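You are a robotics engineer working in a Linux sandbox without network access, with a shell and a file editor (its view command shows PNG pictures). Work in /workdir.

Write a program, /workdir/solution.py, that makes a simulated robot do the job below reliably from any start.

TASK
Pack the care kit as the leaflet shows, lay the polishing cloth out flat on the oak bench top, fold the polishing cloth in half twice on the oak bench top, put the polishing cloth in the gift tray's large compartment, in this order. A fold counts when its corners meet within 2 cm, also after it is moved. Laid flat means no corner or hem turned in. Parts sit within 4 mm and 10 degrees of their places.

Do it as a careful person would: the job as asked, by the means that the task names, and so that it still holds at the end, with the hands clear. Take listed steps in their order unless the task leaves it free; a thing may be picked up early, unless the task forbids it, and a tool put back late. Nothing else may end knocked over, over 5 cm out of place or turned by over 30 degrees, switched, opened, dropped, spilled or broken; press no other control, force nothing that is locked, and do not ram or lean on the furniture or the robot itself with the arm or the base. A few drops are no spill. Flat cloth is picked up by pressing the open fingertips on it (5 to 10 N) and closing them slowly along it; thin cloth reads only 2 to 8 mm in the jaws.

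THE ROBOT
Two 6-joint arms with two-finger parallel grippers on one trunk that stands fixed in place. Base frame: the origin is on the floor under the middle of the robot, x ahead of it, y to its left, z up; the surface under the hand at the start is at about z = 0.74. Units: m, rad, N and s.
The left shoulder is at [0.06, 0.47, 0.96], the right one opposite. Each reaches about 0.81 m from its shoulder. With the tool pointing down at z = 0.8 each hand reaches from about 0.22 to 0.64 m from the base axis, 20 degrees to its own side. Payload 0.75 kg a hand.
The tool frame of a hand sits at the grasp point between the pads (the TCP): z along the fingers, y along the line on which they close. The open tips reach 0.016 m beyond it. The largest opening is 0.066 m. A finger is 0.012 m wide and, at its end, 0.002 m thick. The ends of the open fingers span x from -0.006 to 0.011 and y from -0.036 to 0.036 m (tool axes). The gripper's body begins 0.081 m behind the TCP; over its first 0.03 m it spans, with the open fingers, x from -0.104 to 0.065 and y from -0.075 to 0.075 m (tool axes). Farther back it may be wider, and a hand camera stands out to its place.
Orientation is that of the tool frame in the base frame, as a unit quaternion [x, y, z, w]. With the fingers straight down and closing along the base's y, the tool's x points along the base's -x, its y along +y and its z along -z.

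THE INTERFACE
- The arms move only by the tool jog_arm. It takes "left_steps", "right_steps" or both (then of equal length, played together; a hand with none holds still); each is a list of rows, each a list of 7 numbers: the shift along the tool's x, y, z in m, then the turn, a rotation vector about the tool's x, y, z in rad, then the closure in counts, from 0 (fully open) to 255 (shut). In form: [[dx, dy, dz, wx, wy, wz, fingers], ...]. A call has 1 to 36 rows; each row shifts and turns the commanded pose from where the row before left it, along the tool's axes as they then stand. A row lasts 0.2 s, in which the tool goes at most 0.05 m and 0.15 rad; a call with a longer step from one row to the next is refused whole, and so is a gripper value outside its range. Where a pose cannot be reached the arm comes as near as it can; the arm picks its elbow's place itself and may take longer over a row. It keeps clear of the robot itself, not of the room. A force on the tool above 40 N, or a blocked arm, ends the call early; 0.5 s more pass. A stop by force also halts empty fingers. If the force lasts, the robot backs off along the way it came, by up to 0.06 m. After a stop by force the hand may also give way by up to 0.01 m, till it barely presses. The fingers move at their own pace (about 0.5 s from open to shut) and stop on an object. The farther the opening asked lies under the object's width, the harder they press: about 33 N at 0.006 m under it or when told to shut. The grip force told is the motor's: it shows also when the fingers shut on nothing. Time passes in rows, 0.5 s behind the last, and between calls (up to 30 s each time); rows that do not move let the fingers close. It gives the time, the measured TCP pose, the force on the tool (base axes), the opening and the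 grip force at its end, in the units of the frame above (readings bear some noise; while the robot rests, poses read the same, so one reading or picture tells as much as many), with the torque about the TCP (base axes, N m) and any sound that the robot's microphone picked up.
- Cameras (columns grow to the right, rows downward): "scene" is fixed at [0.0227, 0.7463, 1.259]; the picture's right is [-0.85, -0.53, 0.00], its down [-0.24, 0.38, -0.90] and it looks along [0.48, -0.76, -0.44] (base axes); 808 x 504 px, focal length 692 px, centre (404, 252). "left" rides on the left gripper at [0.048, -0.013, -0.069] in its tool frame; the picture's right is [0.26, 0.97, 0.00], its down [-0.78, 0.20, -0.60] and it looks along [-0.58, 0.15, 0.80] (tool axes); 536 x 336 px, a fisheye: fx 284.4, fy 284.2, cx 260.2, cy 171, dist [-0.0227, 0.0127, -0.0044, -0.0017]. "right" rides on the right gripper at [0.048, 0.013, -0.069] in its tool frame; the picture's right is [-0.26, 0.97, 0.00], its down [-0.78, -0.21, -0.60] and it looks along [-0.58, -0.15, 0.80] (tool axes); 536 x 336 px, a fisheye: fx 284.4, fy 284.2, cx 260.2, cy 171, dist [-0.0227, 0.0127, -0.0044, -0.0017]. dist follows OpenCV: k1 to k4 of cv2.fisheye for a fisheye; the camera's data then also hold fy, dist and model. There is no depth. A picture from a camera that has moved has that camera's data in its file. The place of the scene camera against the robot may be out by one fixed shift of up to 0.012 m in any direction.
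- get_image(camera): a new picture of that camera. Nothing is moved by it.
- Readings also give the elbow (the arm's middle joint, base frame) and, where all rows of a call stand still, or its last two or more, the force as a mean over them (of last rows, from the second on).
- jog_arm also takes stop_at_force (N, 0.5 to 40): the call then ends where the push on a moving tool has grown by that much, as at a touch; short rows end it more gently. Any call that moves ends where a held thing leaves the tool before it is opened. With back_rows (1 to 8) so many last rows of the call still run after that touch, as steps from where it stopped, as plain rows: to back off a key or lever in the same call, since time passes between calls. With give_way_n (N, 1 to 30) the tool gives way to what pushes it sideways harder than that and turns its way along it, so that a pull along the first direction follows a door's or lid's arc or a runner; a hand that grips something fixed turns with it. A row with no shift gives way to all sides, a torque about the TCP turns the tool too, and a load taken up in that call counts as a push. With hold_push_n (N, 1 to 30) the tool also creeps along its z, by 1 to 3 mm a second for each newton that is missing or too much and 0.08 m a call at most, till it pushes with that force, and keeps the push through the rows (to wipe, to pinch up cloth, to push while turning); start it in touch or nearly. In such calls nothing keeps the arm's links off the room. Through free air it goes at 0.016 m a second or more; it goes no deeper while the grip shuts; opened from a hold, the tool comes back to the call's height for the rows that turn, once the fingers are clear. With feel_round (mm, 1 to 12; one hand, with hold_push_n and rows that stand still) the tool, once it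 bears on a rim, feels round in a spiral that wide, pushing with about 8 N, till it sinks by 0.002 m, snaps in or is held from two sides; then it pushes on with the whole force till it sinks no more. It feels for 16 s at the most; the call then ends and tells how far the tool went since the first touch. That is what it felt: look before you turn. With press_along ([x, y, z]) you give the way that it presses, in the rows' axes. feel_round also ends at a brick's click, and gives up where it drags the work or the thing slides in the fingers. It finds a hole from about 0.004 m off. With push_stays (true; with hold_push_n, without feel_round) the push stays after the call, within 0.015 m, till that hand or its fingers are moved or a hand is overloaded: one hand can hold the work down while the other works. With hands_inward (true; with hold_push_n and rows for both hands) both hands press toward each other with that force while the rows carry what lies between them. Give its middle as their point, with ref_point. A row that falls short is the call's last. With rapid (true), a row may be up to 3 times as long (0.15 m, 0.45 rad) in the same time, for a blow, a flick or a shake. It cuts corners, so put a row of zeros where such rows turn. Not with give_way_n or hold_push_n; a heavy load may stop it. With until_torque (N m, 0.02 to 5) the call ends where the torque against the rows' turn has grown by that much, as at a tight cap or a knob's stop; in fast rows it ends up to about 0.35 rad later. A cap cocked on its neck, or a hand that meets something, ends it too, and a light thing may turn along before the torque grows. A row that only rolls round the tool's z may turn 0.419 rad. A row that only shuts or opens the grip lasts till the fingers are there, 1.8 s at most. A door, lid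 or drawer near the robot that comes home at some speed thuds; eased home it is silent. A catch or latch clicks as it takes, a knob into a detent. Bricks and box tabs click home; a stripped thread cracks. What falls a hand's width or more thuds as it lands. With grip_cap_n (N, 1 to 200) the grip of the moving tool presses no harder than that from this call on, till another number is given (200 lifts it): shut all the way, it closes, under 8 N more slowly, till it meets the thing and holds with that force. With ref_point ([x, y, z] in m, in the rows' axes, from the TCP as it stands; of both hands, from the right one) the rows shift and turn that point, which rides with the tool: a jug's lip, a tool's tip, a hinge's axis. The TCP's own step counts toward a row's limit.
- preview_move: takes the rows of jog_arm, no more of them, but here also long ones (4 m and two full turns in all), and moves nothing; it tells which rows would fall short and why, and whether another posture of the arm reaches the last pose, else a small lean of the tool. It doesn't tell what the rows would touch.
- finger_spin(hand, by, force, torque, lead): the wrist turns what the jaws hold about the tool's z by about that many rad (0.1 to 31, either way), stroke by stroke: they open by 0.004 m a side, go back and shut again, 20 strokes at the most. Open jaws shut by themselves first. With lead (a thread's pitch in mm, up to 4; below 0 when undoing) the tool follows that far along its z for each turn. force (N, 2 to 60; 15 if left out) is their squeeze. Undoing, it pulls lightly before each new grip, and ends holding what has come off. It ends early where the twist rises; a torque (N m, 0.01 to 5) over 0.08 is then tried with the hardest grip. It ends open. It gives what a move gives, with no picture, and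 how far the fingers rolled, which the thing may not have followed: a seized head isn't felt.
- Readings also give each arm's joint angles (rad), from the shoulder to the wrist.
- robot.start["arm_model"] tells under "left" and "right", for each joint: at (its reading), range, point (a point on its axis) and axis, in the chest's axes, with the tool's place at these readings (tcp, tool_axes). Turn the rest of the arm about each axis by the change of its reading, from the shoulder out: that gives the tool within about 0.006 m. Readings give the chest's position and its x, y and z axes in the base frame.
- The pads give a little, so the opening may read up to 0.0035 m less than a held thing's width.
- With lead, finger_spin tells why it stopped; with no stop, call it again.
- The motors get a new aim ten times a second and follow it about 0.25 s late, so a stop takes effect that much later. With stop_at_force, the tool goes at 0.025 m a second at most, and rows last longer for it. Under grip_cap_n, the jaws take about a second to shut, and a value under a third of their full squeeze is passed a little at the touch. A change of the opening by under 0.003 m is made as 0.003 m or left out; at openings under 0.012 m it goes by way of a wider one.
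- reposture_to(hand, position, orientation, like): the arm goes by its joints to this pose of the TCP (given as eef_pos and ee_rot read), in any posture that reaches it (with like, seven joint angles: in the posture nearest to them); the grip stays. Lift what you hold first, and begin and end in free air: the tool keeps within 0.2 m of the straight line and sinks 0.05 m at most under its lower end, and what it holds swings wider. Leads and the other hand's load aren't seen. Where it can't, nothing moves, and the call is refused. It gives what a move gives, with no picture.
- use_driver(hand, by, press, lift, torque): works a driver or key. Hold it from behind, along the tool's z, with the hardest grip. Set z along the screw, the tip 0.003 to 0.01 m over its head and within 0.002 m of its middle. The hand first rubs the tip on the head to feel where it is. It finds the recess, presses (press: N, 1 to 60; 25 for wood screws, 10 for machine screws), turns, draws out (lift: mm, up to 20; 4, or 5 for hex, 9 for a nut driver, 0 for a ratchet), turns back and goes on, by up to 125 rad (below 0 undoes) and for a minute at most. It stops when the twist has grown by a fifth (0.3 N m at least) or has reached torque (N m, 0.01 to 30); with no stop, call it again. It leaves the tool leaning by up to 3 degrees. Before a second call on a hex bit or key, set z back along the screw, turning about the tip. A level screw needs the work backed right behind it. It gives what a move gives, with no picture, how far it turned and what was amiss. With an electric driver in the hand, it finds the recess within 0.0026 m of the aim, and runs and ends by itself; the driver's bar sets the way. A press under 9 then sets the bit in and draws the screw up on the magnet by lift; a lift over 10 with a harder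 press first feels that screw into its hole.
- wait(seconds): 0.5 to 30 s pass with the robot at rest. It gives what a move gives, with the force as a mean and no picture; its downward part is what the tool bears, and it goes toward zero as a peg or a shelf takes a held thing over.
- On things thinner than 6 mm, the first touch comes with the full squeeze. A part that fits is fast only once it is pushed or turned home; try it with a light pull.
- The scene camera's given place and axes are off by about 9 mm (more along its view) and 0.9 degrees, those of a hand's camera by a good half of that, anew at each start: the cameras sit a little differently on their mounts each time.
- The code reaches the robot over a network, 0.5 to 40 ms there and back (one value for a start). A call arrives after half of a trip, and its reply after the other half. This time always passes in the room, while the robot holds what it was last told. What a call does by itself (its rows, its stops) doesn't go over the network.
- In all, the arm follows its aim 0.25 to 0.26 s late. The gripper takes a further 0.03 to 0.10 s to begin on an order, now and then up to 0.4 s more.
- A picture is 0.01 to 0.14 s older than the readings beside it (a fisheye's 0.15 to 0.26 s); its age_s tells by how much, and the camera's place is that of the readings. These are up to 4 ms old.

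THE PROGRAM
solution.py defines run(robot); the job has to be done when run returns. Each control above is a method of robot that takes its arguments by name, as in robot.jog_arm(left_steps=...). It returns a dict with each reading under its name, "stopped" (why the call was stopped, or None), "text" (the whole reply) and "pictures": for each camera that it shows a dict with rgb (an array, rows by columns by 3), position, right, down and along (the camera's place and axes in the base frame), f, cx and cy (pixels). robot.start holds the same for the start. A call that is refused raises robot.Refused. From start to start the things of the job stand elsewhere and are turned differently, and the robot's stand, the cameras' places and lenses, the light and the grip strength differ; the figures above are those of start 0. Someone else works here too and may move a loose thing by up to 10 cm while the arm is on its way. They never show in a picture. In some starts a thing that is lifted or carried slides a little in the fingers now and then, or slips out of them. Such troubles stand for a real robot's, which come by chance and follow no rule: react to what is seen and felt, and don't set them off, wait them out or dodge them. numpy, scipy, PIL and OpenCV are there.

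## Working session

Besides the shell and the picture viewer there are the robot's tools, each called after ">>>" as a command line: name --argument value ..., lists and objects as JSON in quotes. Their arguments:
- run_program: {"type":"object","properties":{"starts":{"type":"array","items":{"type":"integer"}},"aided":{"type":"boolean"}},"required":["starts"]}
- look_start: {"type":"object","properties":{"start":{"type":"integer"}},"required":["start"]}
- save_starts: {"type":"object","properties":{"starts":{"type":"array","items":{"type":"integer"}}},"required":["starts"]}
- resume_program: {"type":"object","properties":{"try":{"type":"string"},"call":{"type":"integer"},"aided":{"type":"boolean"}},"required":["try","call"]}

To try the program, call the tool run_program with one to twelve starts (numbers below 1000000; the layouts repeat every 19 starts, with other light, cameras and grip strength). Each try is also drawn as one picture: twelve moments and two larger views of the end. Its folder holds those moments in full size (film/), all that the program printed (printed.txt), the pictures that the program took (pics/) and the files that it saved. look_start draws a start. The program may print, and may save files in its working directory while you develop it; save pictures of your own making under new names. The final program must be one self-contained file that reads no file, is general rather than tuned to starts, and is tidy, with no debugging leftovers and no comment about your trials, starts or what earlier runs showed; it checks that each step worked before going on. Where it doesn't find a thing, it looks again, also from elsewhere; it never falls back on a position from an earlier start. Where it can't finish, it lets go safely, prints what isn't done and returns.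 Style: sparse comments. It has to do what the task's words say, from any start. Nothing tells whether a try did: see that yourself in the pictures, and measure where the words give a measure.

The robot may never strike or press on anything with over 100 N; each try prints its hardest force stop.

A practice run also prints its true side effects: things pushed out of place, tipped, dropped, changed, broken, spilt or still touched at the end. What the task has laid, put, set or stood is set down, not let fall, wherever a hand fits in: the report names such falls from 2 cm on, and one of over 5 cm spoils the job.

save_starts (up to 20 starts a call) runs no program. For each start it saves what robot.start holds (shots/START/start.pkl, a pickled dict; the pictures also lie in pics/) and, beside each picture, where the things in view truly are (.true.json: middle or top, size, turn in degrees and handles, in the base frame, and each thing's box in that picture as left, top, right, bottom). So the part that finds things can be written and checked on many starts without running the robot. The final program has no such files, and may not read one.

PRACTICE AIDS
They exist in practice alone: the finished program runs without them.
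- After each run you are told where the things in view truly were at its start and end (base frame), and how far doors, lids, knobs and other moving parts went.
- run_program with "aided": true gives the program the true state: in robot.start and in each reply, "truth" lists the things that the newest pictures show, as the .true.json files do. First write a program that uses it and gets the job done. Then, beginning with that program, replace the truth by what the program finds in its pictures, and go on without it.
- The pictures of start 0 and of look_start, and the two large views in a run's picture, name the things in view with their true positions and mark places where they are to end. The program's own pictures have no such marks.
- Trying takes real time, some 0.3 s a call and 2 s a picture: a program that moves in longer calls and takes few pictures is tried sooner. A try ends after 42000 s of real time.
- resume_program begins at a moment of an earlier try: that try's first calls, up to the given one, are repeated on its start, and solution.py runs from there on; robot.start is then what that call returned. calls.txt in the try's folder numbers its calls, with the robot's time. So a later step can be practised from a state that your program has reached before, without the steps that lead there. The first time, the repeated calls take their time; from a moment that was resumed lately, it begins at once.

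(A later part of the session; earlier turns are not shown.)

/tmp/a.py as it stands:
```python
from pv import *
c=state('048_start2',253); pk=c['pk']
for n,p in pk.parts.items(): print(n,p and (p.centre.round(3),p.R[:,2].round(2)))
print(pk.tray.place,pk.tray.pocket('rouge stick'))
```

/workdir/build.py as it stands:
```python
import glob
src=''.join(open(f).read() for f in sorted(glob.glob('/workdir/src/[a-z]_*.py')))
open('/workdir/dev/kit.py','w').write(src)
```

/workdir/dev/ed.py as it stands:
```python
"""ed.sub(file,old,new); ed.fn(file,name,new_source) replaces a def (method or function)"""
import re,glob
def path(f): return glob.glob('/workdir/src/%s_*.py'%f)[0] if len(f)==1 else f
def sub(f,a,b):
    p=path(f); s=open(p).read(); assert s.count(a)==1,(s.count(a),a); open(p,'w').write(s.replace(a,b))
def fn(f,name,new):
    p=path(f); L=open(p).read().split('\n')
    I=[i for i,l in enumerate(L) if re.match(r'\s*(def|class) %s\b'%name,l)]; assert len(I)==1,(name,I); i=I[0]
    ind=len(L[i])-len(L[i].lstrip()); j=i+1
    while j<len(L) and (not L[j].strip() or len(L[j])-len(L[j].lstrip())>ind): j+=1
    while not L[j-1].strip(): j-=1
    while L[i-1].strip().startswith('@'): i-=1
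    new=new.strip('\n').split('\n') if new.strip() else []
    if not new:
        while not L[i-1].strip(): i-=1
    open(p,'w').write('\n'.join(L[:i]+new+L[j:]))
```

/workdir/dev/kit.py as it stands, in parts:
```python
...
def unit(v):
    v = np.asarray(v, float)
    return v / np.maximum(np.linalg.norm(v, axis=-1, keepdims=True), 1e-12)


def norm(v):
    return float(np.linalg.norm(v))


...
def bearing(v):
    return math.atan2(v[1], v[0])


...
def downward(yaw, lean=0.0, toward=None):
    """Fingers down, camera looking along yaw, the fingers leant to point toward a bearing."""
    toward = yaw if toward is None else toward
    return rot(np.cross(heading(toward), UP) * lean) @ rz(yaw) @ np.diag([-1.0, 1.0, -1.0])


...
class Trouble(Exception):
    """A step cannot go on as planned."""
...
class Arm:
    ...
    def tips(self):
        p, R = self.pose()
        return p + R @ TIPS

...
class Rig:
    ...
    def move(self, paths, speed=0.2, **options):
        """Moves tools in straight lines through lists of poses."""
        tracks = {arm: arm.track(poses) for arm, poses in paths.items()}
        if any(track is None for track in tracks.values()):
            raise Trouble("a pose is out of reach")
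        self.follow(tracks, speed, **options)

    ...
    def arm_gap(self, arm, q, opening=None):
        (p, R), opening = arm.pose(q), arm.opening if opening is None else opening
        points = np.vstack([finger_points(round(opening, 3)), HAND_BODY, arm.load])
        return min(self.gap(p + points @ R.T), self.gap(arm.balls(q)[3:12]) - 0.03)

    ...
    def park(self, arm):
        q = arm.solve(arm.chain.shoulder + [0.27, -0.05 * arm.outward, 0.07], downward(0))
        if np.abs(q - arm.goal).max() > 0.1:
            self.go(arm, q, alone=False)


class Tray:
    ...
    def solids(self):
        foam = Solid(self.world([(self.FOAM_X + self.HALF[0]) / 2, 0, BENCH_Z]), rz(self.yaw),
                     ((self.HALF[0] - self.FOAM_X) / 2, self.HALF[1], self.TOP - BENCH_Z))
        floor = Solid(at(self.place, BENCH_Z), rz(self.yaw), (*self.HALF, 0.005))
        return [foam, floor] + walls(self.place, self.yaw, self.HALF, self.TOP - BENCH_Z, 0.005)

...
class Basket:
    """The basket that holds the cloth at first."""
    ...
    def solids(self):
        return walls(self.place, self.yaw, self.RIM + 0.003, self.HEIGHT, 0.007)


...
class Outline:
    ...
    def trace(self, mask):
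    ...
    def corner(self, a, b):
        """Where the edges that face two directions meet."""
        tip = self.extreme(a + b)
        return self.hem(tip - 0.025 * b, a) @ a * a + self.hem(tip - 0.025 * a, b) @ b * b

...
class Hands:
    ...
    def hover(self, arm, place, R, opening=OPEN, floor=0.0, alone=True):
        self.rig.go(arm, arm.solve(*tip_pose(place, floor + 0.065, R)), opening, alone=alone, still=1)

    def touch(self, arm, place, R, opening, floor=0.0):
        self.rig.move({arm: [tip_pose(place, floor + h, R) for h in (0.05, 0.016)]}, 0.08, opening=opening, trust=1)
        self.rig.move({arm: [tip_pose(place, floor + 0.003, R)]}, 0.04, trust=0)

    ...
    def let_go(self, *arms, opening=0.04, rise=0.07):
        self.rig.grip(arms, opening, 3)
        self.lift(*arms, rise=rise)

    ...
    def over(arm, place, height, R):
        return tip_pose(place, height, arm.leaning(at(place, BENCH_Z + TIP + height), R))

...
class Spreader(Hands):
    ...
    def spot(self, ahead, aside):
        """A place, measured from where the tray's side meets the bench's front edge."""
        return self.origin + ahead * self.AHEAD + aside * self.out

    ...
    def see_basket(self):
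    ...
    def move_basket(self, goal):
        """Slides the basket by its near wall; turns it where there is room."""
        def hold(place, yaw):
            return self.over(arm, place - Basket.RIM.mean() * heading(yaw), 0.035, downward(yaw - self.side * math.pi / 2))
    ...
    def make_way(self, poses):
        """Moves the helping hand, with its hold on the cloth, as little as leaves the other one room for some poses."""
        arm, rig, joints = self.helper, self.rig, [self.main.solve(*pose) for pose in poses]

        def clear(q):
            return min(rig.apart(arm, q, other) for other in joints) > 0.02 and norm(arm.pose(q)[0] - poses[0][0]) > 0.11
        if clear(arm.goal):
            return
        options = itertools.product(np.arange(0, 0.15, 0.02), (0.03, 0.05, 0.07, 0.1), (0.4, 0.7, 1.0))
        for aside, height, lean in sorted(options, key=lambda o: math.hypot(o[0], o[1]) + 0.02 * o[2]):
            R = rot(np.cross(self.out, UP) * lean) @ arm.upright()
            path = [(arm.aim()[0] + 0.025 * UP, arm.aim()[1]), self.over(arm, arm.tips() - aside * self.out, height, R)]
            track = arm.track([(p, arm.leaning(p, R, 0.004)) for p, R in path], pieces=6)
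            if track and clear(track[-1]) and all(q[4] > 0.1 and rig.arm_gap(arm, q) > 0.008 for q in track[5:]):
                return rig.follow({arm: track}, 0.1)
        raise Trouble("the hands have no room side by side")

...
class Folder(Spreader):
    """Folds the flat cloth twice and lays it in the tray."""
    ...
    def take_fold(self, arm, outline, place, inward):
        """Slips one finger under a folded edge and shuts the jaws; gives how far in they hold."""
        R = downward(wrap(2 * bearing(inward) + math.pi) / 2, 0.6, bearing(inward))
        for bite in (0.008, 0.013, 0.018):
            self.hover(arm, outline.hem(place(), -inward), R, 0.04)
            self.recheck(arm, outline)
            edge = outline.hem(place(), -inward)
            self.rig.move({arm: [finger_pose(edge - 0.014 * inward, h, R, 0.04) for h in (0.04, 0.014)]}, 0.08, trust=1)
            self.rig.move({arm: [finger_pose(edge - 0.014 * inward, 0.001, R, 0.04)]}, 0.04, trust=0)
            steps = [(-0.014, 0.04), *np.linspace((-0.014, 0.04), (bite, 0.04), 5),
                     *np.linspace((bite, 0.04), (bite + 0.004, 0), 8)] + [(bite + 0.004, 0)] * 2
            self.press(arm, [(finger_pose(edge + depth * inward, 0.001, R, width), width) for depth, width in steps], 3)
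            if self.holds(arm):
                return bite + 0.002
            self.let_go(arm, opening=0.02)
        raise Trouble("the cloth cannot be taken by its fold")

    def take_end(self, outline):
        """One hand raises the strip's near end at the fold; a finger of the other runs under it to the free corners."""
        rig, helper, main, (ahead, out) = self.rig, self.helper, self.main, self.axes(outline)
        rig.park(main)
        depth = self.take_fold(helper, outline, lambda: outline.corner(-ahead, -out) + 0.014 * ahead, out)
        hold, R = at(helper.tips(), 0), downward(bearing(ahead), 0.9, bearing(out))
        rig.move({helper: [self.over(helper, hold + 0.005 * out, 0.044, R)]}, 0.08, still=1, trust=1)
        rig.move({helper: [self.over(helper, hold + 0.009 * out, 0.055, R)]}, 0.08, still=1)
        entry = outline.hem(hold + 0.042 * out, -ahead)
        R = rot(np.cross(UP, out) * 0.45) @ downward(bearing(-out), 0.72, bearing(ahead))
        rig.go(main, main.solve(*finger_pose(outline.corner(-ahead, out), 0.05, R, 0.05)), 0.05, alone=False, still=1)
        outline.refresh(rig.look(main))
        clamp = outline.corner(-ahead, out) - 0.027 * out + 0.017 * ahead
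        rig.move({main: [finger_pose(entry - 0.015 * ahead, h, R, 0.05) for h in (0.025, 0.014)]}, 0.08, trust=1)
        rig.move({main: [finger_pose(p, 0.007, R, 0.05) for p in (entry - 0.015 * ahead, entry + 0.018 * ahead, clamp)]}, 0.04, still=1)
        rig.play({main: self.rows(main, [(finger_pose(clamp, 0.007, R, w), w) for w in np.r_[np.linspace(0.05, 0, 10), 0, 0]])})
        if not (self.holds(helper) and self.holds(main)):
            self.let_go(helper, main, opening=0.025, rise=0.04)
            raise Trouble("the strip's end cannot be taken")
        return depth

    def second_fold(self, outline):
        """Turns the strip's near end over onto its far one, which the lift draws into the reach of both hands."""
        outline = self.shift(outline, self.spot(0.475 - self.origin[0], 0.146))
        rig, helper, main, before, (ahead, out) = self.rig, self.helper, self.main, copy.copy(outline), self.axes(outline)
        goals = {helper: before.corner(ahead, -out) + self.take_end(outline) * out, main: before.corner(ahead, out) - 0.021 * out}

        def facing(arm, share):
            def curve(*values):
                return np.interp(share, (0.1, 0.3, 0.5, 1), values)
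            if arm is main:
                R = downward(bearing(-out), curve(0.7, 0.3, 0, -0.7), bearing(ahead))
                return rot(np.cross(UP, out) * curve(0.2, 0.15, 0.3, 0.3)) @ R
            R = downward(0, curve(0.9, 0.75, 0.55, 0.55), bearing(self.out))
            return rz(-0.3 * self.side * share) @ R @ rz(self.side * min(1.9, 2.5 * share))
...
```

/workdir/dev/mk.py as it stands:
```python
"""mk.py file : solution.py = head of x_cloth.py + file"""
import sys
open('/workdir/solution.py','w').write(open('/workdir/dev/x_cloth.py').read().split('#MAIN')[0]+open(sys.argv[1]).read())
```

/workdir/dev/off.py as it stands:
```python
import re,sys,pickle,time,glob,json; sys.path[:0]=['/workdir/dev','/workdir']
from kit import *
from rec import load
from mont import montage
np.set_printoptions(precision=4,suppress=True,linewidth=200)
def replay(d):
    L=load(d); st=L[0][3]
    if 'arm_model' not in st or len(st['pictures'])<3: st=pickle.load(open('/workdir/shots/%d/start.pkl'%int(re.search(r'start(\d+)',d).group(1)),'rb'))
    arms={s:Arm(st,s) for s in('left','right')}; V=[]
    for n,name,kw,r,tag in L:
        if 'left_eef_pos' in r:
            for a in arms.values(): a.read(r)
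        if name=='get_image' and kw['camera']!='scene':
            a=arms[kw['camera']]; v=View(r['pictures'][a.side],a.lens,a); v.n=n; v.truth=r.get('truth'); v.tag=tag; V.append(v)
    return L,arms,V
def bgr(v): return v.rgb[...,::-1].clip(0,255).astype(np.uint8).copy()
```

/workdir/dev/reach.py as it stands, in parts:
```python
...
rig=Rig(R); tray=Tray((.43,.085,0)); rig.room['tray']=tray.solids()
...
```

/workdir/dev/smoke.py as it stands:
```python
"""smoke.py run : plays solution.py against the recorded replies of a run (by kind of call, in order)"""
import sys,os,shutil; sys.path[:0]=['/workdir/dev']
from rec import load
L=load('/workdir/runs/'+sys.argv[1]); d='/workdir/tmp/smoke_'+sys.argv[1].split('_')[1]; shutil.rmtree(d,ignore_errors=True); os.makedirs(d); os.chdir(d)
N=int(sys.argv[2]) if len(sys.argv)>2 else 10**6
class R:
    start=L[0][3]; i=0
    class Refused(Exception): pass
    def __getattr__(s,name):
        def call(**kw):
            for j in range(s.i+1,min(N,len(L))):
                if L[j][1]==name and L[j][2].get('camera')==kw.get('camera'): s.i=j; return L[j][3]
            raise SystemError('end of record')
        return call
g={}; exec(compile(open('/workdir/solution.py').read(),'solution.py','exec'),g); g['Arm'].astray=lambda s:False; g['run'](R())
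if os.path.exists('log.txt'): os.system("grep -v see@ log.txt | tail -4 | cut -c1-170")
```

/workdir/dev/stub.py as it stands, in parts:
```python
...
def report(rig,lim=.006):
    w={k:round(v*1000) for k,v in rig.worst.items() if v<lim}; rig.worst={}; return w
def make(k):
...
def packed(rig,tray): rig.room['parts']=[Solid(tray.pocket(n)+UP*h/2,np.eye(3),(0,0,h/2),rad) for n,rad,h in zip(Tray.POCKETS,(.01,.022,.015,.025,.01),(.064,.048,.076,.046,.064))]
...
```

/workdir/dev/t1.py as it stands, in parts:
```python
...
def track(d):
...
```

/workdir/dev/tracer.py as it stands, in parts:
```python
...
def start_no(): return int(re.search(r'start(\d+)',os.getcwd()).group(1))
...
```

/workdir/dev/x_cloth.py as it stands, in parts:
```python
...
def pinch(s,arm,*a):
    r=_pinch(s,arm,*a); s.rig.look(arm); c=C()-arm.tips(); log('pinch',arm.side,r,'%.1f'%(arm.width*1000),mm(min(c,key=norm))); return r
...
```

```bash
cd /workdir/dev; python3 - <<'EOF'
from ed import *
sub('m','''        goals = {helper: before.corner(ahead, -out) + self.take_end(outline) * out, main: before.corner(ahead, out) - 0.021 * out}
''','''        corner, hem = before.corner(ahead, out), unit(before.corner(ahead, -out) - before.corner(ahead, out))
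        self.take_end(outline)
        goals = {helper: corner + (0.033 + min(0.092, norm(main.tips() - helper.tips()))) * hem, main: corner + 0.033 * hem}
''')
sub('m','depth = self.take_fold(helper','self.take_fold(helper')
sub('m','''        return depth
''','')
sub('m','return bite + 0.002','return')
sub('m','shuts the jaws; gives how far in they hold.','shuts the jaws.')
sub('l','rig.arm_gap(arm, q) > 0.008 for q in track[5:]','rig.arm_gap(arm, q) > 0.015 for q in track[5:]')
EOF
python3 ../build.py; python3 a.py 'f2|pair'
cat > x_r.py <<'EOF'
def draw_out(self):
    arm, leave = self.main, -self.out
    self.move_basket(Basket(self.spot(0.19, 0.49), 0.0))
    middle, R = self.basket.place - .02 * self.AHEAD, downward(bearing(leave), 0.4)
    for depth in (.06,.05,.04):
        self.hover(arm, middle + depth * leave, R, 0.04, 0.03)
        self.touch(arm, middle + depth * leave, R, 0.04, 0.007)
        if self.pinch(arm):
            self.last_seen, self.tail = middle + 0.3 * leave, -leave
            if start_no()%2: path=(0.06,.13,.4),(.135,.14,.4),(.24,.11,.5),(.405,.10,.65),(.405,.08,.65),(.385,.06,.65),(.36,.035,.6)
            else: path=(0.06,.13,.4),(.135,.14,.2),(.24,.10,-.4),(.3,.07,-.5),(.395,.035,-.5)
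            self.rig.move({arm: [self.over(arm, middle + far * leave, height, downward(bearing(leave),lean)) for far,height,lean in path]}, 0.1)
            self.let_go(arm, rise=0.09)
            return self.see_basket()
        self.let_go(arm)
    raise Trouble("no")
Folder.draw_out=draw_out; trace(Folder,'draw_out')
EOF
sed -n '/#MAIN/,$p' x_cloth.py >> x_r.py; python3 mk.py x_r.py; python3 smoke.py 107_start15 | grep -a draw_out | head -2;  python3 smoke.py 107_start14 | grep -a draw_out | head -2
```

```text
(no output)
```

```bash
cd /workdir/dev; python3 smoke.py 107_start15 | tail -3;  python3 - <<'EOF'
from stub import *
rig,tray,bench,basket=make(5); packed(rig,tray); rig.look=lambda a=None:None
f=Folder(rig,tray,bench,basket,-1); f.basket=Basket(f.spot(.19,.49),0.); rig.room['basket']=f.basket.solids()
arm,leave=f.main,-f.out; middle=f.basket.place-.02*f.AHEAD
for path in (((0.06,.13,.4),(.135,.14,.4),(.24,.11,.5),(.405,.10,.65),(.405,.08,.65),(.385,.06,.65),(.36,.035,.6)),((0.06,.13,.4),(.135,.14,.2),(.24,.10,-.4),(.3,.07,-.5),(.395,.035,-.5))):
    rig.park(f.helper); f.hover(arm,middle+.06*leave,downward(bearing(leave),.4),.04,.03); report(rig)
    rig.move({arm: [f.over(arm, middle + far * leave, height, downward(bearing(leave),lean)) for far,height,lean in path]}, 0.1); print(arm.aim()[1][:,2],arm.goal); f.let_go(arm,rise=.09); print(report(rig,.02))
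EOF
```

```text
 231  475     near right tray 3
 232  477  pat@228   w18.1/5.9 [[351,3,6],[343,15,12],[355,8,12],[359,5,8]] 0.27
 240  488  IN [[8, 2, 2], [-8, 12, 6], [4, 5, 6]] 19 19
[-0.      0.5646 -0.8254] [ 0.4647  0.5694  1.8485  1.0249  0.653  -1.9274]
{}
[ 0.0001 -0.4795 -0.8776] [ 0.8753  1.072   0.7996 -0.242   1.6644 -0.7225]
{}
```

>>> run_program --starts '[0,3,4,7,10,12,13,14,15,16,17,11]' --aided true

```text
start 0: the program ran to its end; ended at 455 s after 233 calls; force stops 0; side effects: care basket was pushed out of place; picture: runs/111_start0/film.png
truly, at the start (base frame, m): silver dip jar middle [0.445, 0.251, 0.772], turned 136.0 degrees; gem wash bottle middle [0.594, 0.18, 0.755], turned -173.0 degrees; rouge stick middle [0.316, 0.266, 0.78], turned 77.0 degrees; polish stick middle [0.387, 0.24, 0.78], turned 2.0 degrees; buffing block middle [0.367, 0.295, 0.771], turned 167.0 degrees; polishing cloth middle [0.572, -0.428, 0.759], its own corners [[0.676, -0.353, 0.781], [0.496, -0.334, 0.745], [0.464, -0.491, 0.745], [0.646, -0.5, 0.747]], 40% lying open; oak bench top top [0.645, 0.085, 0.74], turned -90.0 degrees; gift tray's large compartment top [0.396, 0.085, 0.745], turned -90.0 degrees; care goods board middle [0.44, 0.265, 0.744], turned -90.0 degrees; gift tray middle [0.43, 0.085, 0.753], turned -90.0 degrees; care kit leaflet middle [0.77, 0.198, 0.873], turned -87.0 degrees
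truly, at the end (base frame, m): silver dip jar middle [0.445, 0.251, 0.772], turned 136.0 degrees; gem wash bottle middle [0.594, 0.18, 0.755], turned -173.0 degrees; rouge stick middle [0.316, 0.266, 0.78], turned 77.0 degrees; polish stick middle [0.387, 0.24, 0.78], turned 2.0 degrees; buffing block middle [0.367, 0.295, 0.771], turned 167.0 degrees; polishing cloth middle [0.404, 0.082, 0.75], its own corners [[0.337, 0.007, 0.746], [0.349, 0.012, 0.751], [0.354, 0.005, 0.751], [0.348, 0.003, 0.75]], 27% lying open; oak bench top top [0.645, 0.085, 0.74], turned -90.0 degrees; gift tray's large compartment top [0.396, 0.085, 0.745], turned -90.0 degrees; gift tray middle [0.43, 0.085, 0.753], turned -90.0 degrees; care goods board middle [0.44, 0.265, 0.744], turned -90.0 degrees; care kit leaflet middle [0.77, 0.198, 0.873], turned -87.0 degrees

start 3: the program ran to its end; ended at 490 s after 251 calls; force stops 0; side effects: care basket was pushed out of place; picture: runs/111_start3/film.png
truly, at the start (base frame, m): silver dip jar middle [0.446, 0.293, 0.772], turned 47.0 degrees; gem wash bottle middle [0.625, 0.213, 0.778], turned 59.0 degrees; rouge stick middle [0.556, 0.27, 0.78], turned -42.0 degrees; polish stick middle [0.342, 0.206, 0.77], turned -174.0 degrees; buffing block middle [0.355, 0.333, 0.751], turned 110.0 degrees; polishing cloth middle [0.482, -0.459, 0.759], its own corners [[0.591, -0.393, 0.781], [0.413, -0.36, 0.745], [0.369, -0.514, 0.745], [0.55, -0.537, 0.747]], 40% lying open; oak bench top top [0.645, 0.085, 0.74], turned -90.0 degrees; gift tray's large compartment top [0.396, 0.085, 0.745], turned -90.0 degrees; gift tray middle [0.43, 0.085, 0.753], turned -90.0 degrees; small basket middle [0.479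, -0.457, 0.77], turned -106.0 degrees; teal t-shirt middle [0.627, 0.63, 0.766], its own corners (two of the hem, then the upper outer ends) [[0.604, 0.685, 0.746], [0.651, 0.66, 0.742], [0.593, 0.621, 0.741], [0.773, 0.632, 0.747]], the middle of its top edge [0.665, 0.591, 0.742], 20% lying open
truly, at the end (base frame, m): silver dip jar middle [0.446, 0.293, 0.772], turned 47.0 degrees; gem wash bottle middle [0.625, 0.213, 0.778], turned 59.0 degrees; rouge stick middle [0.556, 0.27, 0.78], turned -42.0 degrees; polish stick middle [0.342, 0.206, 0.77], turned -173.0 degrees; buffing block middle [0.355, 0.333, 0.751], turned 110.0 degrees; polishing cloth middle [0.397, 0.091, 0.751], its own corners [[0.333, 0.017, 0.746], [0.333, 0.034, 0.753], [0.336, 0.021, 0.75], [0.337, 0.017, 0.748]], 25% lying open; oak bench top top [0.645, 0.085, 0.74], turned -90.0 degrees; gift tray's large compartment top [0.396, 0.085, 0.745], turned -90.0 degrees; gift tray middle [0.43, 0.085, 0.753], turned -90.0 degrees; care goods board middle [0.44, 0.265, 0.744], turned -90.0 degrees; care kit leaflet middle [0.779, 0.037, 0.873], turned -91.0 degrees; teal t-shirt middle [0.627, 0.63, 0.766], its own corners (two of the hem, then the upper outer ends) [[0.604, 0.685, 0.746], [0.651, 0.66, 0.742], [0.593, 0.621, 0.741], [0.773, 0.632, 0.747]], the middle of its top edge [0.665, 0.591, 0.742], 20% lying open

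start 4: the program ran to its end; ended at 443 s after 220 calls; force stops 0; side effects: care basket was pushed out of place; picture: runs/111_start4/film.png
truly, at the start (base frame, m): silver dip jar middle [0.443, 0.265, 0.772], turned -90.0 degrees; gem wash bottle middle [0.636, 0.238, 0.755], turned 85.0 degrees; rouge stick middle [0.386, 0.287, 0.78], turned -91.0 degrees; polish stick middle [0.538, 0.344, 0.75], turned -180.0 degrees; buffing block middle [0.326, 0.265, 0.771], turned -90.0 degrees; polishing cloth middle [0.523, -0.386, 0.759], its own corners [[0.632, -0.319, 0.781], [0.454, -0.287, 0.745], [0.411, -0.441, 0.745], [0.592, -0.463, 0.747]], 40% lying open; oak bench top top [0.645, 0.085, 0.74], turned -90.0 degrees; gift tray's large compartment top [0.396, 0.085, 0.745], turned -90.0 degrees; gift tray middle [0.43, 0.085, 0.753], turned -90.0 degrees; care goods board middle [0.44, 0.265, 0.744], turned -90.0 degrees; small basket middle [0.52, -0.384, 0.77], turned -106.0 degrees
truly, at the end (base frame, m): silver dip jar middle [0.443, 0.265, 0.772], turned -90.0 degrees; gem wash bottle middle [0.636, 0.238, 0.755], turned 85.0 degrees; rouge stick middle [0.386, 0.287, 0.78], turned -91.0 degrees; polish stick middle [0.538, 0.344, 0.75], turned -180.0 degrees; buffing block middle [0.326, 0.265, 0.771], turned -90.0 degrees; polishing cloth middle [0.398, 0.086, 0.749], its own corners [[0.332, 0.015, 0.746], [0.346, 0.014, 0.757], [0.348, 0.012, 0.75], [0.34, 0.013, 0.75]], 27% lying open; oak bench top top [0.645, 0.085, 0.74], turned -90.0 degrees; gift tray's large compartment top [0.396, 0.085, 0.745], turned -90.0 degrees; gift tray middle [0.43, 0.085, 0.753], turned -90.0 degrees; care goods board middle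 [0.44, 0.265, 0.744], turned -90.0 degrees; care kit leaflet middle [0.778, 0.16, 0.873], turned -102.0 degrees

start 7: the program ran to its end; ended at 609 s after 310 calls; force stops 0; side effects: care basket was pushed out of place; picture: runs/111_start7/film.png
truly, at the start (base frame, m): silver dip jar middle [0.443, 0.265, 0.772], turned -90.0 degrees; gem wash bottle middle [0.558, 0.294, 0.786], turned 25.0 degrees; rouge stick middle [0.544, 0.214, 0.772], turned -174.0 degrees; polish stick middle [0.38, 0.206, 0.77], turned 6.0 degrees; buffing block middle [0.326, 0.265, 0.771], turned -90.0 degrees; polishing cloth middle [0.691, -0.315, 0.759], its own corners [[0.796, -0.241, 0.781], [0.616, -0.22, 0.745], [0.582, -0.377, 0.745], [0.764, -0.387, 0.747]], 40% lying open; oak bench top top [0.645, 0.085, 0.74], turned -90.0 degrees; gift tray's large compartment top [0.396, 0.085, 0.745], turned -90.0 degrees; teal t-shirt middle [0.627, 0.63, 0.766], its own corners (two of the hem, then the upper outer ends) [[0.604, 0.685, 0.746], [0.651, 0.66, 0.742], [0.593, 0.621, 0.741], [0.773, 0.632, 0.747]], the middle of its top edge [0.665, 0.591, 0.742], 20% lying open; gift tray middle [0.43, 0.085, 0.753], turned -90.0 degrees
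truly, at the end (base frame, m): silver dip jar middle [0.443, 0.265, 0.772], turned -90.0 degrees; gem wash bottle middle [0.558, 0.294, 0.786], turned 25.0 degrees; rouge stick middle [0.544, 0.214, 0.772], turned -174.0 degrees; polish stick middle [0.381, 0.206, 0.77], turned 5.0 degrees; buffing block middle [0.326, 0.265, 0.771], turned -90.0 degrees; polishing cloth middle [0.406, 0.099, 0.751], its own corners [[0.342, 0.023, 0.751], [0.353, 0.023, 0.748], [0.352, 0.017, 0.746], [0.368, 0.023, 0.746]], 26% lying open; oak bench top top [0.645, 0.085, 0.74], turned -90.0 degrees; gift tray's large compartment top [0.396, 0.085, 0.745], turned -90.0 degrees; gift tray middle [0.43, 0.085, 0.753], turned -90.0 degrees; care goods board middle [0.44, 0.265, 0.744], turned -90.0 degrees; care kit leaflet middle [0.776, 0.091, 0.873], turned -93.0 degrees; teal t-shirt middle [0.627, 0.63, 0.766], its own corners (two of the hem, then the upper outer ends) [[0.604, 0.685, 0.746], [0.651, 0.66, 0.742], [0.593, 0.621, 0.741], [0.773, 0.632, 0.747]], the middle of its top edge [0.665, 0.591, 0.742], 20% lying open

start 10: the program ran to its end; ended at 460 s after 231 calls; force stops 0; side effects: care basket was pushed out of place; picture: runs/111_start10/film.png
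truly, at the start (base frame, m): silver dip jar middle [0.447, 0.243, 0.772], turned -78.0 degrees; gem wash bottle middle [0.627, 0.261, 0.756], turned 88.0 degrees; rouge stick middle [0.301, 0.342, 0.75], turned 0.0 degrees; polish stick middle [0.315, 0.206, 0.77], turned 113.0 degrees; buffing block middle [0.326, 0.265, 0.771], turned -90.0 degrees; polishing cloth middle [0.592, -0.406, 0.759], its own corners [[0.633, -0.285, 0.781], [0.475, -0.374, 0.745], [0.54, -0.52, 0.745], [0.694, -0.422, 0.747]], 40% lying open; oak bench top top [0.645, 0.085, 0.74], turned -90.0 degrees; gift tray's large compartment top [0.396, 0.085, 0.745], turned -90.0 degrees; care goods board middle [0.44, 0.265, 0.744], turned -90.0 degrees; gift tray middle [0.43, 0.085, 0.753], turned -90.0 degrees
truly, at the end (base frame, m): silver dip jar middle [0.447, 0.243, 0.772], turned -78.0 degrees; gem wash bottle middle [0.627, 0.261, 0.756], turned 88.0 degrees; rouge stick middle [0.301, 0.342, 0.75], turned 0.0 degrees; polish stick middle [0.315, 0.206, 0.77], turned 113.0 degrees; buffing block middle [0.326, 0.265, 0.771], turned -90.0 degrees; polishing cloth middle [0.401, 0.082, 0.75], its own corners [[0.344, 0.005, 0.746], [0.341, 0.013, 0.755], [0.353, 0.005, 0.75], [0.348, 0.008, 0.749]], 27% lying open; oak bench top top [0.645, 0.085, 0.74], turned -90.0 degrees; gift tray's large compartment top [0.396, 0.085, 0.745], turned -90.0 degrees; gift tray middle [0.43, 0.085, 0.753], turned -90.0 degrees; care goods board middle [0.44, 0.265, 0.744], turned -90.0 degrees; care kit leaflet middle [0.75, 0.059, 0.873], turned -93.0 degrees

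start 12: the program ran to its end; ended at 496 s after 246 calls; force stops 0; side effects: care basket was pushed out of place; picture: runs/111_start12/film.png
truly, at the start (base frame, m): silver dip jar middle [0.455, 0.251, 0.772], turned -118.0 degrees; gem wash bottle middle [0.636, 0.231, 0.755], turned -93.0 degrees; rouge stick middle [0.391, 0.206, 0.769], turned 108.0 degrees; polish stick middle [0.277, 0.283, 0.772], turned 47.0 degrees; buffing block middle [0.34, 0.315, 0.768], turned -17.0 degrees; polishing cloth middle [0.513, -0.402, 0.759], its own corners [[0.621, -0.333, 0.781], [0.442, -0.305, 0.745], [0.402, -0.459, 0.745], [0.583, -0.478, 0.747]], 41% lying open; oak bench top top [0.645, 0.085, 0.74], turned -90.0 degrees; gift tray's large compartment top [0.396, 0.085, 0.745], turned -90.0 degrees; care goods board middle [0.44, 0.265, 0.744], turned -90.0 degrees; gift tray middle [0.43, 0.085, 0.753], turned -90.0 degrees; small basket middle [0.51, -0.4, 0.77], turned -105.0 degrees
truly, at the end (base frame, m): silver dip jar middle [0.455, 0.251, 0.772], turned -118.0 degrees; gem wash bottle middle [0.636, 0.231, 0.755], turned -93.0 degrees; rouge stick middle [0.391, 0.206, 0.769], turned 108.0 degrees; polish stick middle [0.277, 0.283, 0.772], turned 47.0 degrees; buffing block middle [0.34, 0.316, 0.768], turned -17.0 degrees; polishing cloth middle [0.403, 0.082, 0.749], its own corners [[0.342, 0.003, 0.746], [0.353, 0.01, 0.757], [0.356, 0.005, 0.75], [0.349, 0.003, 0.749]], 27% lying open; oak bench top top [0.645, 0.085, 0.74], turned -90.0 degrees; gift tray's large compartment top [0.396, 0.085, 0.745], turned -90.0 degrees; gift tray middle [0.43, 0.085, 0.753], turned -90.0 degrees; care goods board middle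 [0.44, 0.265, 0.744], turned -90.0 degrees; care kit leaflet middle [0.792, 0.108, 0.873], turned -100.0 degrees

start 13: the program ran to its end; ended at 480 s after 244 calls; force stops 0; side effects: care basket was pushed out of place; picture: runs/111_start13/film.png
truly, at the start (base frame, m): silver dip jar middle [0.489, 0.235, 0.772], turned 81.0 degrees; gem wash bottle middle [0.398, 0.267, 0.786], turned -148.0 degrees; rouge stick middle [0.336, 0.341, 0.75], turned 180.0 degrees; polish stick middle [0.285, 0.35, 0.75], turned 6.0 degrees; buffing block middle [0.326, 0.265, 0.771], turned -90.0 degrees; polishing cloth middle [0.705, -0.418, 0.759], its own corners [[0.786, -0.319, 0.781], [0.607, -0.347, 0.745], [0.616, -0.507, 0.745], [0.795, -0.469, 0.747]], 40% lying open; oak bench top top [0.645, 0.085, 0.74], turned -90.0 degrees; gift tray's large compartment top [0.396, 0.085, 0.745], turned -90.0 degrees; gift tray middle [0.43, 0.085, 0.753], turned -90.0 degrees; care goods board middle [0.44, 0.265, 0.744], turned -90.0 degrees
truly, at the end (base frame, m): silver dip jar middle [0.489, 0.235, 0.772], turned 81.0 degrees; gem wash bottle middle [0.398, 0.267, 0.786], turned -148.0 degrees; rouge stick middle [0.336, 0.341, 0.75], turned 180.0 degrees; polish stick middle [0.285, 0.35, 0.75], turned 6.0 degrees; buffing block middle [0.326, 0.265, 0.771], turned -90.0 degrees; polishing cloth middle [0.399, 0.08, 0.749], its own corners [[0.336, 0.004, 0.746], [0.343, 0.01, 0.754], [0.345, 0.006, 0.749], [0.344, 0.003, 0.748]], 26% lying open; oak bench top top [0.645, 0.085, 0.74], turned -90.0 degrees; gift tray's large compartment top [0.396, 0.085, 0.745], turned -90.0 degrees; gift tray middle [0.43, 0.085, 0.753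], turned -90.0 degrees; care goods board middle [0.44, 0.265, 0.744], turned -90.0 degrees; care kit leaflet middle [0.751, 0.112, 0.873], turned -101.0 degrees; teal t-shirt middle [0.627, 0.63, 0.766], its own corners (two of the hem, then the upper outer ends) [[0.604, 0.685, 0.746], [0.651, 0.66, 0.742], [0.593, 0.621, 0.741], [0.773, 0.632, 0.747]], the middle of its top edge [0.665, 0.591, 0.742], 20% lying open

start 14: the program ran to its end; ended at 462 s after 235 calls; force stops 0; side effects: care basket was pushed out of place; picture: runs/111_start14/film.png
truly, at the start (base frame, m): silver dip jar middle [0.396, 0.267, 0.772], turned -87.0 degrees; gem wash bottle middle [0.567, 0.206, 0.755], turned 38.0 degrees; rouge stick middle [0.412, 0.22, 0.772], turned -92.0 degrees; polish stick middle [0.295, 0.251, 0.78], turned 23.0 degrees; buffing block middle [0.489, 0.278, 0.771], turned -87.0 degrees; polishing cloth middle [0.67, -0.454, 0.759], its own corners [[0.745, -0.351, 0.781], [0.568, -0.389, 0.745], [0.587, -0.548, 0.745], [0.763, -0.5, 0.747]], 39% lying open; oak bench top top [0.595, 0.085, 0.74], turned -90.0 degrees; gift tray's large compartment top [0.346, 0.085, 0.745], turned -90.0 degrees; care goods board middle [0.393, 0.267, 0.744], turned -87.0 degrees; gift tray middle [0.38, 0.085, 0.753], turned -90.0 degrees; care kit leaflet middle [0.716, 0.157, 0.873], turned -87.0 degrees
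truly, at the end (base frame, m): silver dip jar middle [0.396, 0.267, 0.772], turned -87.0 degrees; gem wash bottle middle [0.567, 0.206, 0.755], turned 38.0 degrees; rouge stick middle [0.412, 0.22, 0.772], turned -92.0 degrees; polish stick middle [0.295, 0.251, 0.78], turned 23.0 degrees; buffing block middle [0.489, 0.278, 0.771], turned -87.0 degrees; polishing cloth middle [0.349, 0.078, 0.749], its own corners [[0.288, 0.002, 0.746], [0.286, 0.013, 0.756], [0.292, 0.004, 0.749], [0.294, 0.002, 0.748]], 27% lying open; oak bench top top [0.595, 0.085, 0.74], turned -90.0 degrees; gift tray's large compartment top [0.345, 0.085, 0.745], turned -90.0 degrees; gift tray middle [0.38, 0.085, 0.753], turned -90.0 degrees; care goods board middle [0.393, 0.267, 0.744], turned -87.0 degrees; care kit leaflet middle [0.716, 0.157, 0.873], turned -87.0 degrees

start 15: the program ran to its end; ended at 514 s after 259 calls; force stops 0; side effects: care basket was pushed out of place; picture: runs/111_start15/film.png
truly, at the start (base frame, m): silver dip jar middle [0.51, 0.313, 0.769], turned 91.0 degrees; gem wash bottle middle [0.389, 0.298, 0.786], turned 175.0 degrees; rouge stick middle [0.514, 0.249, 0.78], turned 118.0 degrees; polish stick middle [0.433, 0.285, 0.78], turned -125.0 degrees; buffing block middle [0.267, 0.323, 0.751], turned -74.0 degrees; polishing cloth middle [0.49, -0.396, 0.759], its own corners [[0.601, -0.333, 0.781], [0.424, -0.295, 0.745], [0.375, -0.447, 0.745], [0.555, -0.476, 0.747]], 40% lying open; oak bench top top [0.645, 0.085, 0.74], turned -90.0 degrees; gift tray's large compartment top [0.396, 0.085, 0.745], turned -90.0 degrees; care goods board middle [0.443, 0.276, 0.744], turned -99.0 degrees; gift tray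 middle [0.43, 0.085, 0.753], turned -90.0 degrees; small basket middle [0.487, -0.394, 0.77], turned -108.0 degrees; care kit leaflet middle [0.792, 0.153, 0.873], turned -107.0 degrees
truly, at the end (base frame, m): silver dip jar middle [0.51, 0.313, 0.769], turned 91.0 degrees; gem wash bottle middle [0.389, 0.298, 0.786], turned 175.0 degrees; rouge stick middle [0.514, 0.249, 0.78], turned 118.0 degrees; polish stick middle [0.433, 0.285, 0.78], turned -125.0 degrees; buffing block middle [0.267, 0.323, 0.751], turned -74.0 degrees; polishing cloth middle [0.405, 0.086, 0.751], its own corners [[0.333, 0.019, 0.746], [0.355, 0.013, 0.762], [0.357, 0.012, 0.761], [0.339, 0.019, 0.748]], 25% lying open; oak bench top top [0.645, 0.085, 0.74], turned -90.0 degrees; gift tray's large compartment top [0.396, 0.085, 0.745], turned -90.0 degrees; gift tray middle [0.43, 0.085, 0.753], turned -90.0 degrees; care goods board middle [0.443, 0.276, 0.744], turned -99.0 degrees; care kit leaflet middle [0.792, 0.153, 0.873], turned -107.0 degrees

start 16: the program ran to its end; ended at 512 s after 246 calls; force stops 0; side effects: care basket was pushed out of place; picture: runs/111_start16/film.png
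truly, at the start (base frame, m): silver dip jar middle [0.446, 0.282, 0.772], turned -124.0 degrees; gem wash bottle middle [0.578, 0.291, 0.786], turned -110.0 degrees; rouge stick middle [0.343, 0.338, 0.75], turned 179.0 degrees; polish stick middle [0.526, 0.342, 0.75], turned 180.0 degrees; buffing block middle [0.306, 0.265, 0.771], turned 180.0 degrees; polishing cloth middle [0.532, -0.412, 0.759], its own corners [[0.575, -0.292, 0.781], [0.416, -0.378, 0.745], [0.477, -0.525, 0.745], [0.633, -0.431, 0.747]], 40% lying open; oak bench top top [0.645, 0.085, 0.74], turned -90.0 degrees; gift tray's large compartment top [0.396, 0.085, 0.745], turned -90.0 degrees; gift tray middle [0.43, 0.085, 0.753], turned -90.0 degrees; care goods board middle [0.444, 0.26, 0.744], turned -90.0 degrees; small basket middle [0.528, -0.413, 0.77], turned -67.0 degrees; care kit leaflet middle [0.76, -0.011, 0.873], turned -91.0 degrees
truly, at the end (base frame, m): silver dip jar middle [0.446, 0.282, 0.772], turned -124.0 degrees; gem wash bottle middle [0.578, 0.291, 0.786], turned -110.0 degrees; rouge stick middle [0.343, 0.338, 0.75], turned 179.0 degrees; polish stick middle [0.526, 0.342, 0.75], turned 180.0 degrees; buffing block middle [0.306, 0.265, 0.771], turned 180.0 degrees; polishing cloth middle [0.464, -0.225, 0.742], its own corners [[0.308, -0.104, 0.741], [0.333, -0.369, 0.747], [0.607, -0.348, 0.741], [0.587, -0.075, 0.744]], 100% lying open; oak bench top top [0.645, 0.085, 0.74], turned -90.0 degrees; gift tray's large compartment top [0.396, 0.085, 0.745], turned -90.0 degrees; care kit leaflet middle [0.76, -0.011, 0.873], turned -91.0 degrees; small basket middle [0.718, -0.475, 0.77], turned -90.0 degrees; gift tray middle [0.43, 0.085, 0.753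], turned -90.0 degrees; care goods board middle [0.444, 0.26, 0.744], turned -90.0 degrees

start 17: the program ran to its end; ended at 468 s after 240 calls; force stops 0; side effects: care basket was pushed out of place; picture: runs/111_start17/film.png
truly, at the start (base frame, m): silver dip jar middle [0.481, 0.285, 0.772], turned -170.0 degrees; gem wash bottle middle [0.542, 0.253, 0.786], turned 158.0 degrees; rouge stick middle [0.394, 0.254, 0.78], turned 77.0 degrees; polish stick middle [0.351, 0.206, 0.77], turned -150.0 degrees; buffing block middle [0.337, 0.291, 0.771], turned -96.0 degrees; polishing cloth middle [0.512, -0.339, 0.759], its own corners [[0.617, -0.265, 0.781], [0.437, -0.245, 0.745], [0.404, -0.401, 0.745], [0.586, -0.412, 0.747]], 40% lying open; oak bench top top [0.645, 0.085, 0.74], turned -90.0 degrees; gift tray's large compartment top [0.396, 0.085, 0.745], turned -90.0 degrees; care goods board middle [0.44, 0.265, 0.744], turned -90.0 degrees; gift tray middle [0.43, 0.085, 0.753], turned -90.0 degrees; small basket middle [0.509, -0.337, 0.77], turned -102.0 degrees
truly, at the end (base frame, m): silver dip jar middle [0.481, 0.285, 0.772], turned -170.0 degrees; gem wash bottle middle [0.542, 0.253, 0.786], turned 158.0 degrees; rouge stick middle [0.394, 0.254, 0.78], turned 77.0 degrees; polish stick middle [0.352, 0.206, 0.77], turned -150.0 degrees; buffing block middle [0.337, 0.291, 0.771], turned -96.0 degrees; polishing cloth middle [0.4, 0.095, 0.75], its own corners [[0.331, 0.021, 0.746], [0.344, 0.028, 0.752], [0.347, 0.022, 0.75], [0.341, 0.021, 0.747]], 26% lying open; oak bench top top [0.645, 0.085, 0.74], turned -90.0 degrees; gift tray's large compartment top [0.396, 0.085, 0.745], turned -90.0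 degrees; gift tray middle [0.43, 0.085, 0.753], turned -90.0 degrees; care goods board middle [0.44, 0.265, 0.744], turned -90.0 degrees; care kit leaflet middle [0.79, 0.068, 0.873], turned -78.0 degrees

start 11: the program ran to its end; ended at 462 s after 238 calls; force stops 0; side effects: care basket was pushed out of place; picture: runs/111_start11/film.png
truly, at the start (base frame, m): silver dip jar middle [0.448, 0.317, 0.768], turned -91.0 degrees; gem wash bottle middle [0.508, 0.237, 0.786], turned 137.0 degrees; rouge stick middle [0.498, 0.298, 0.78], turned -154.0 degrees; polish stick middle [0.386, 0.204, 0.771], turned -105.0 degrees; buffing block middle [0.285, 0.256, 0.768], turned -104.0 degrees; polishing cloth middle [0.662, -0.487, 0.759], its own corners [[0.778, -0.434, 0.781], [0.604, -0.381, 0.745], [0.543, -0.529, 0.745], [0.72, -0.572, 0.747]], 41% lying open; oak bench top top [0.645, 0.085, 0.74], turned -90.0 degrees; gift tray's large compartment top [0.395, 0.085, 0.745], turned -90.0 degrees; care goods board middle [0.448, 0.265, 0.744], turned -88.0 degrees; gift tray middle [0.43, 0.085, 0.753], turned -90.0 degrees
truly, at the end (base frame, m): silver dip jar middle [0.448, 0.317, 0.768], turned -91.0 degrees; gem wash bottle middle [0.508, 0.237, 0.786], turned 137.0 degrees; rouge stick middle [0.498, 0.298, 0.78], turned -154.0 degrees; polish stick middle [0.386, 0.204, 0.771], turned -103.0 degrees; buffing block middle [0.285, 0.256, 0.768], turned -104.0 degrees; polishing cloth middle [0.401, 0.081, 0.753], its own corners [[0.358, 0.008, 0.746], [0.331, 0.027, 0.75], [0.352, -0.008, 0.746], [0.326, 0.021, 0.748]], 27% lying open; oak bench top top [0.645, 0.085, 0.74], turned -90.0 degrees; gift tray's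 large compartment top [0.396, 0.085, 0.745], turned -90.0 degrees; gift tray middle [0.43, 0.085, 0.753], turned -90.0 degrees; care goods board middle [0.448, 0.265, 0.744], turned -88.0 degrees; care kit leaflet middle [0.794, 0.135, 0.873], turned -83.0 degrees
```

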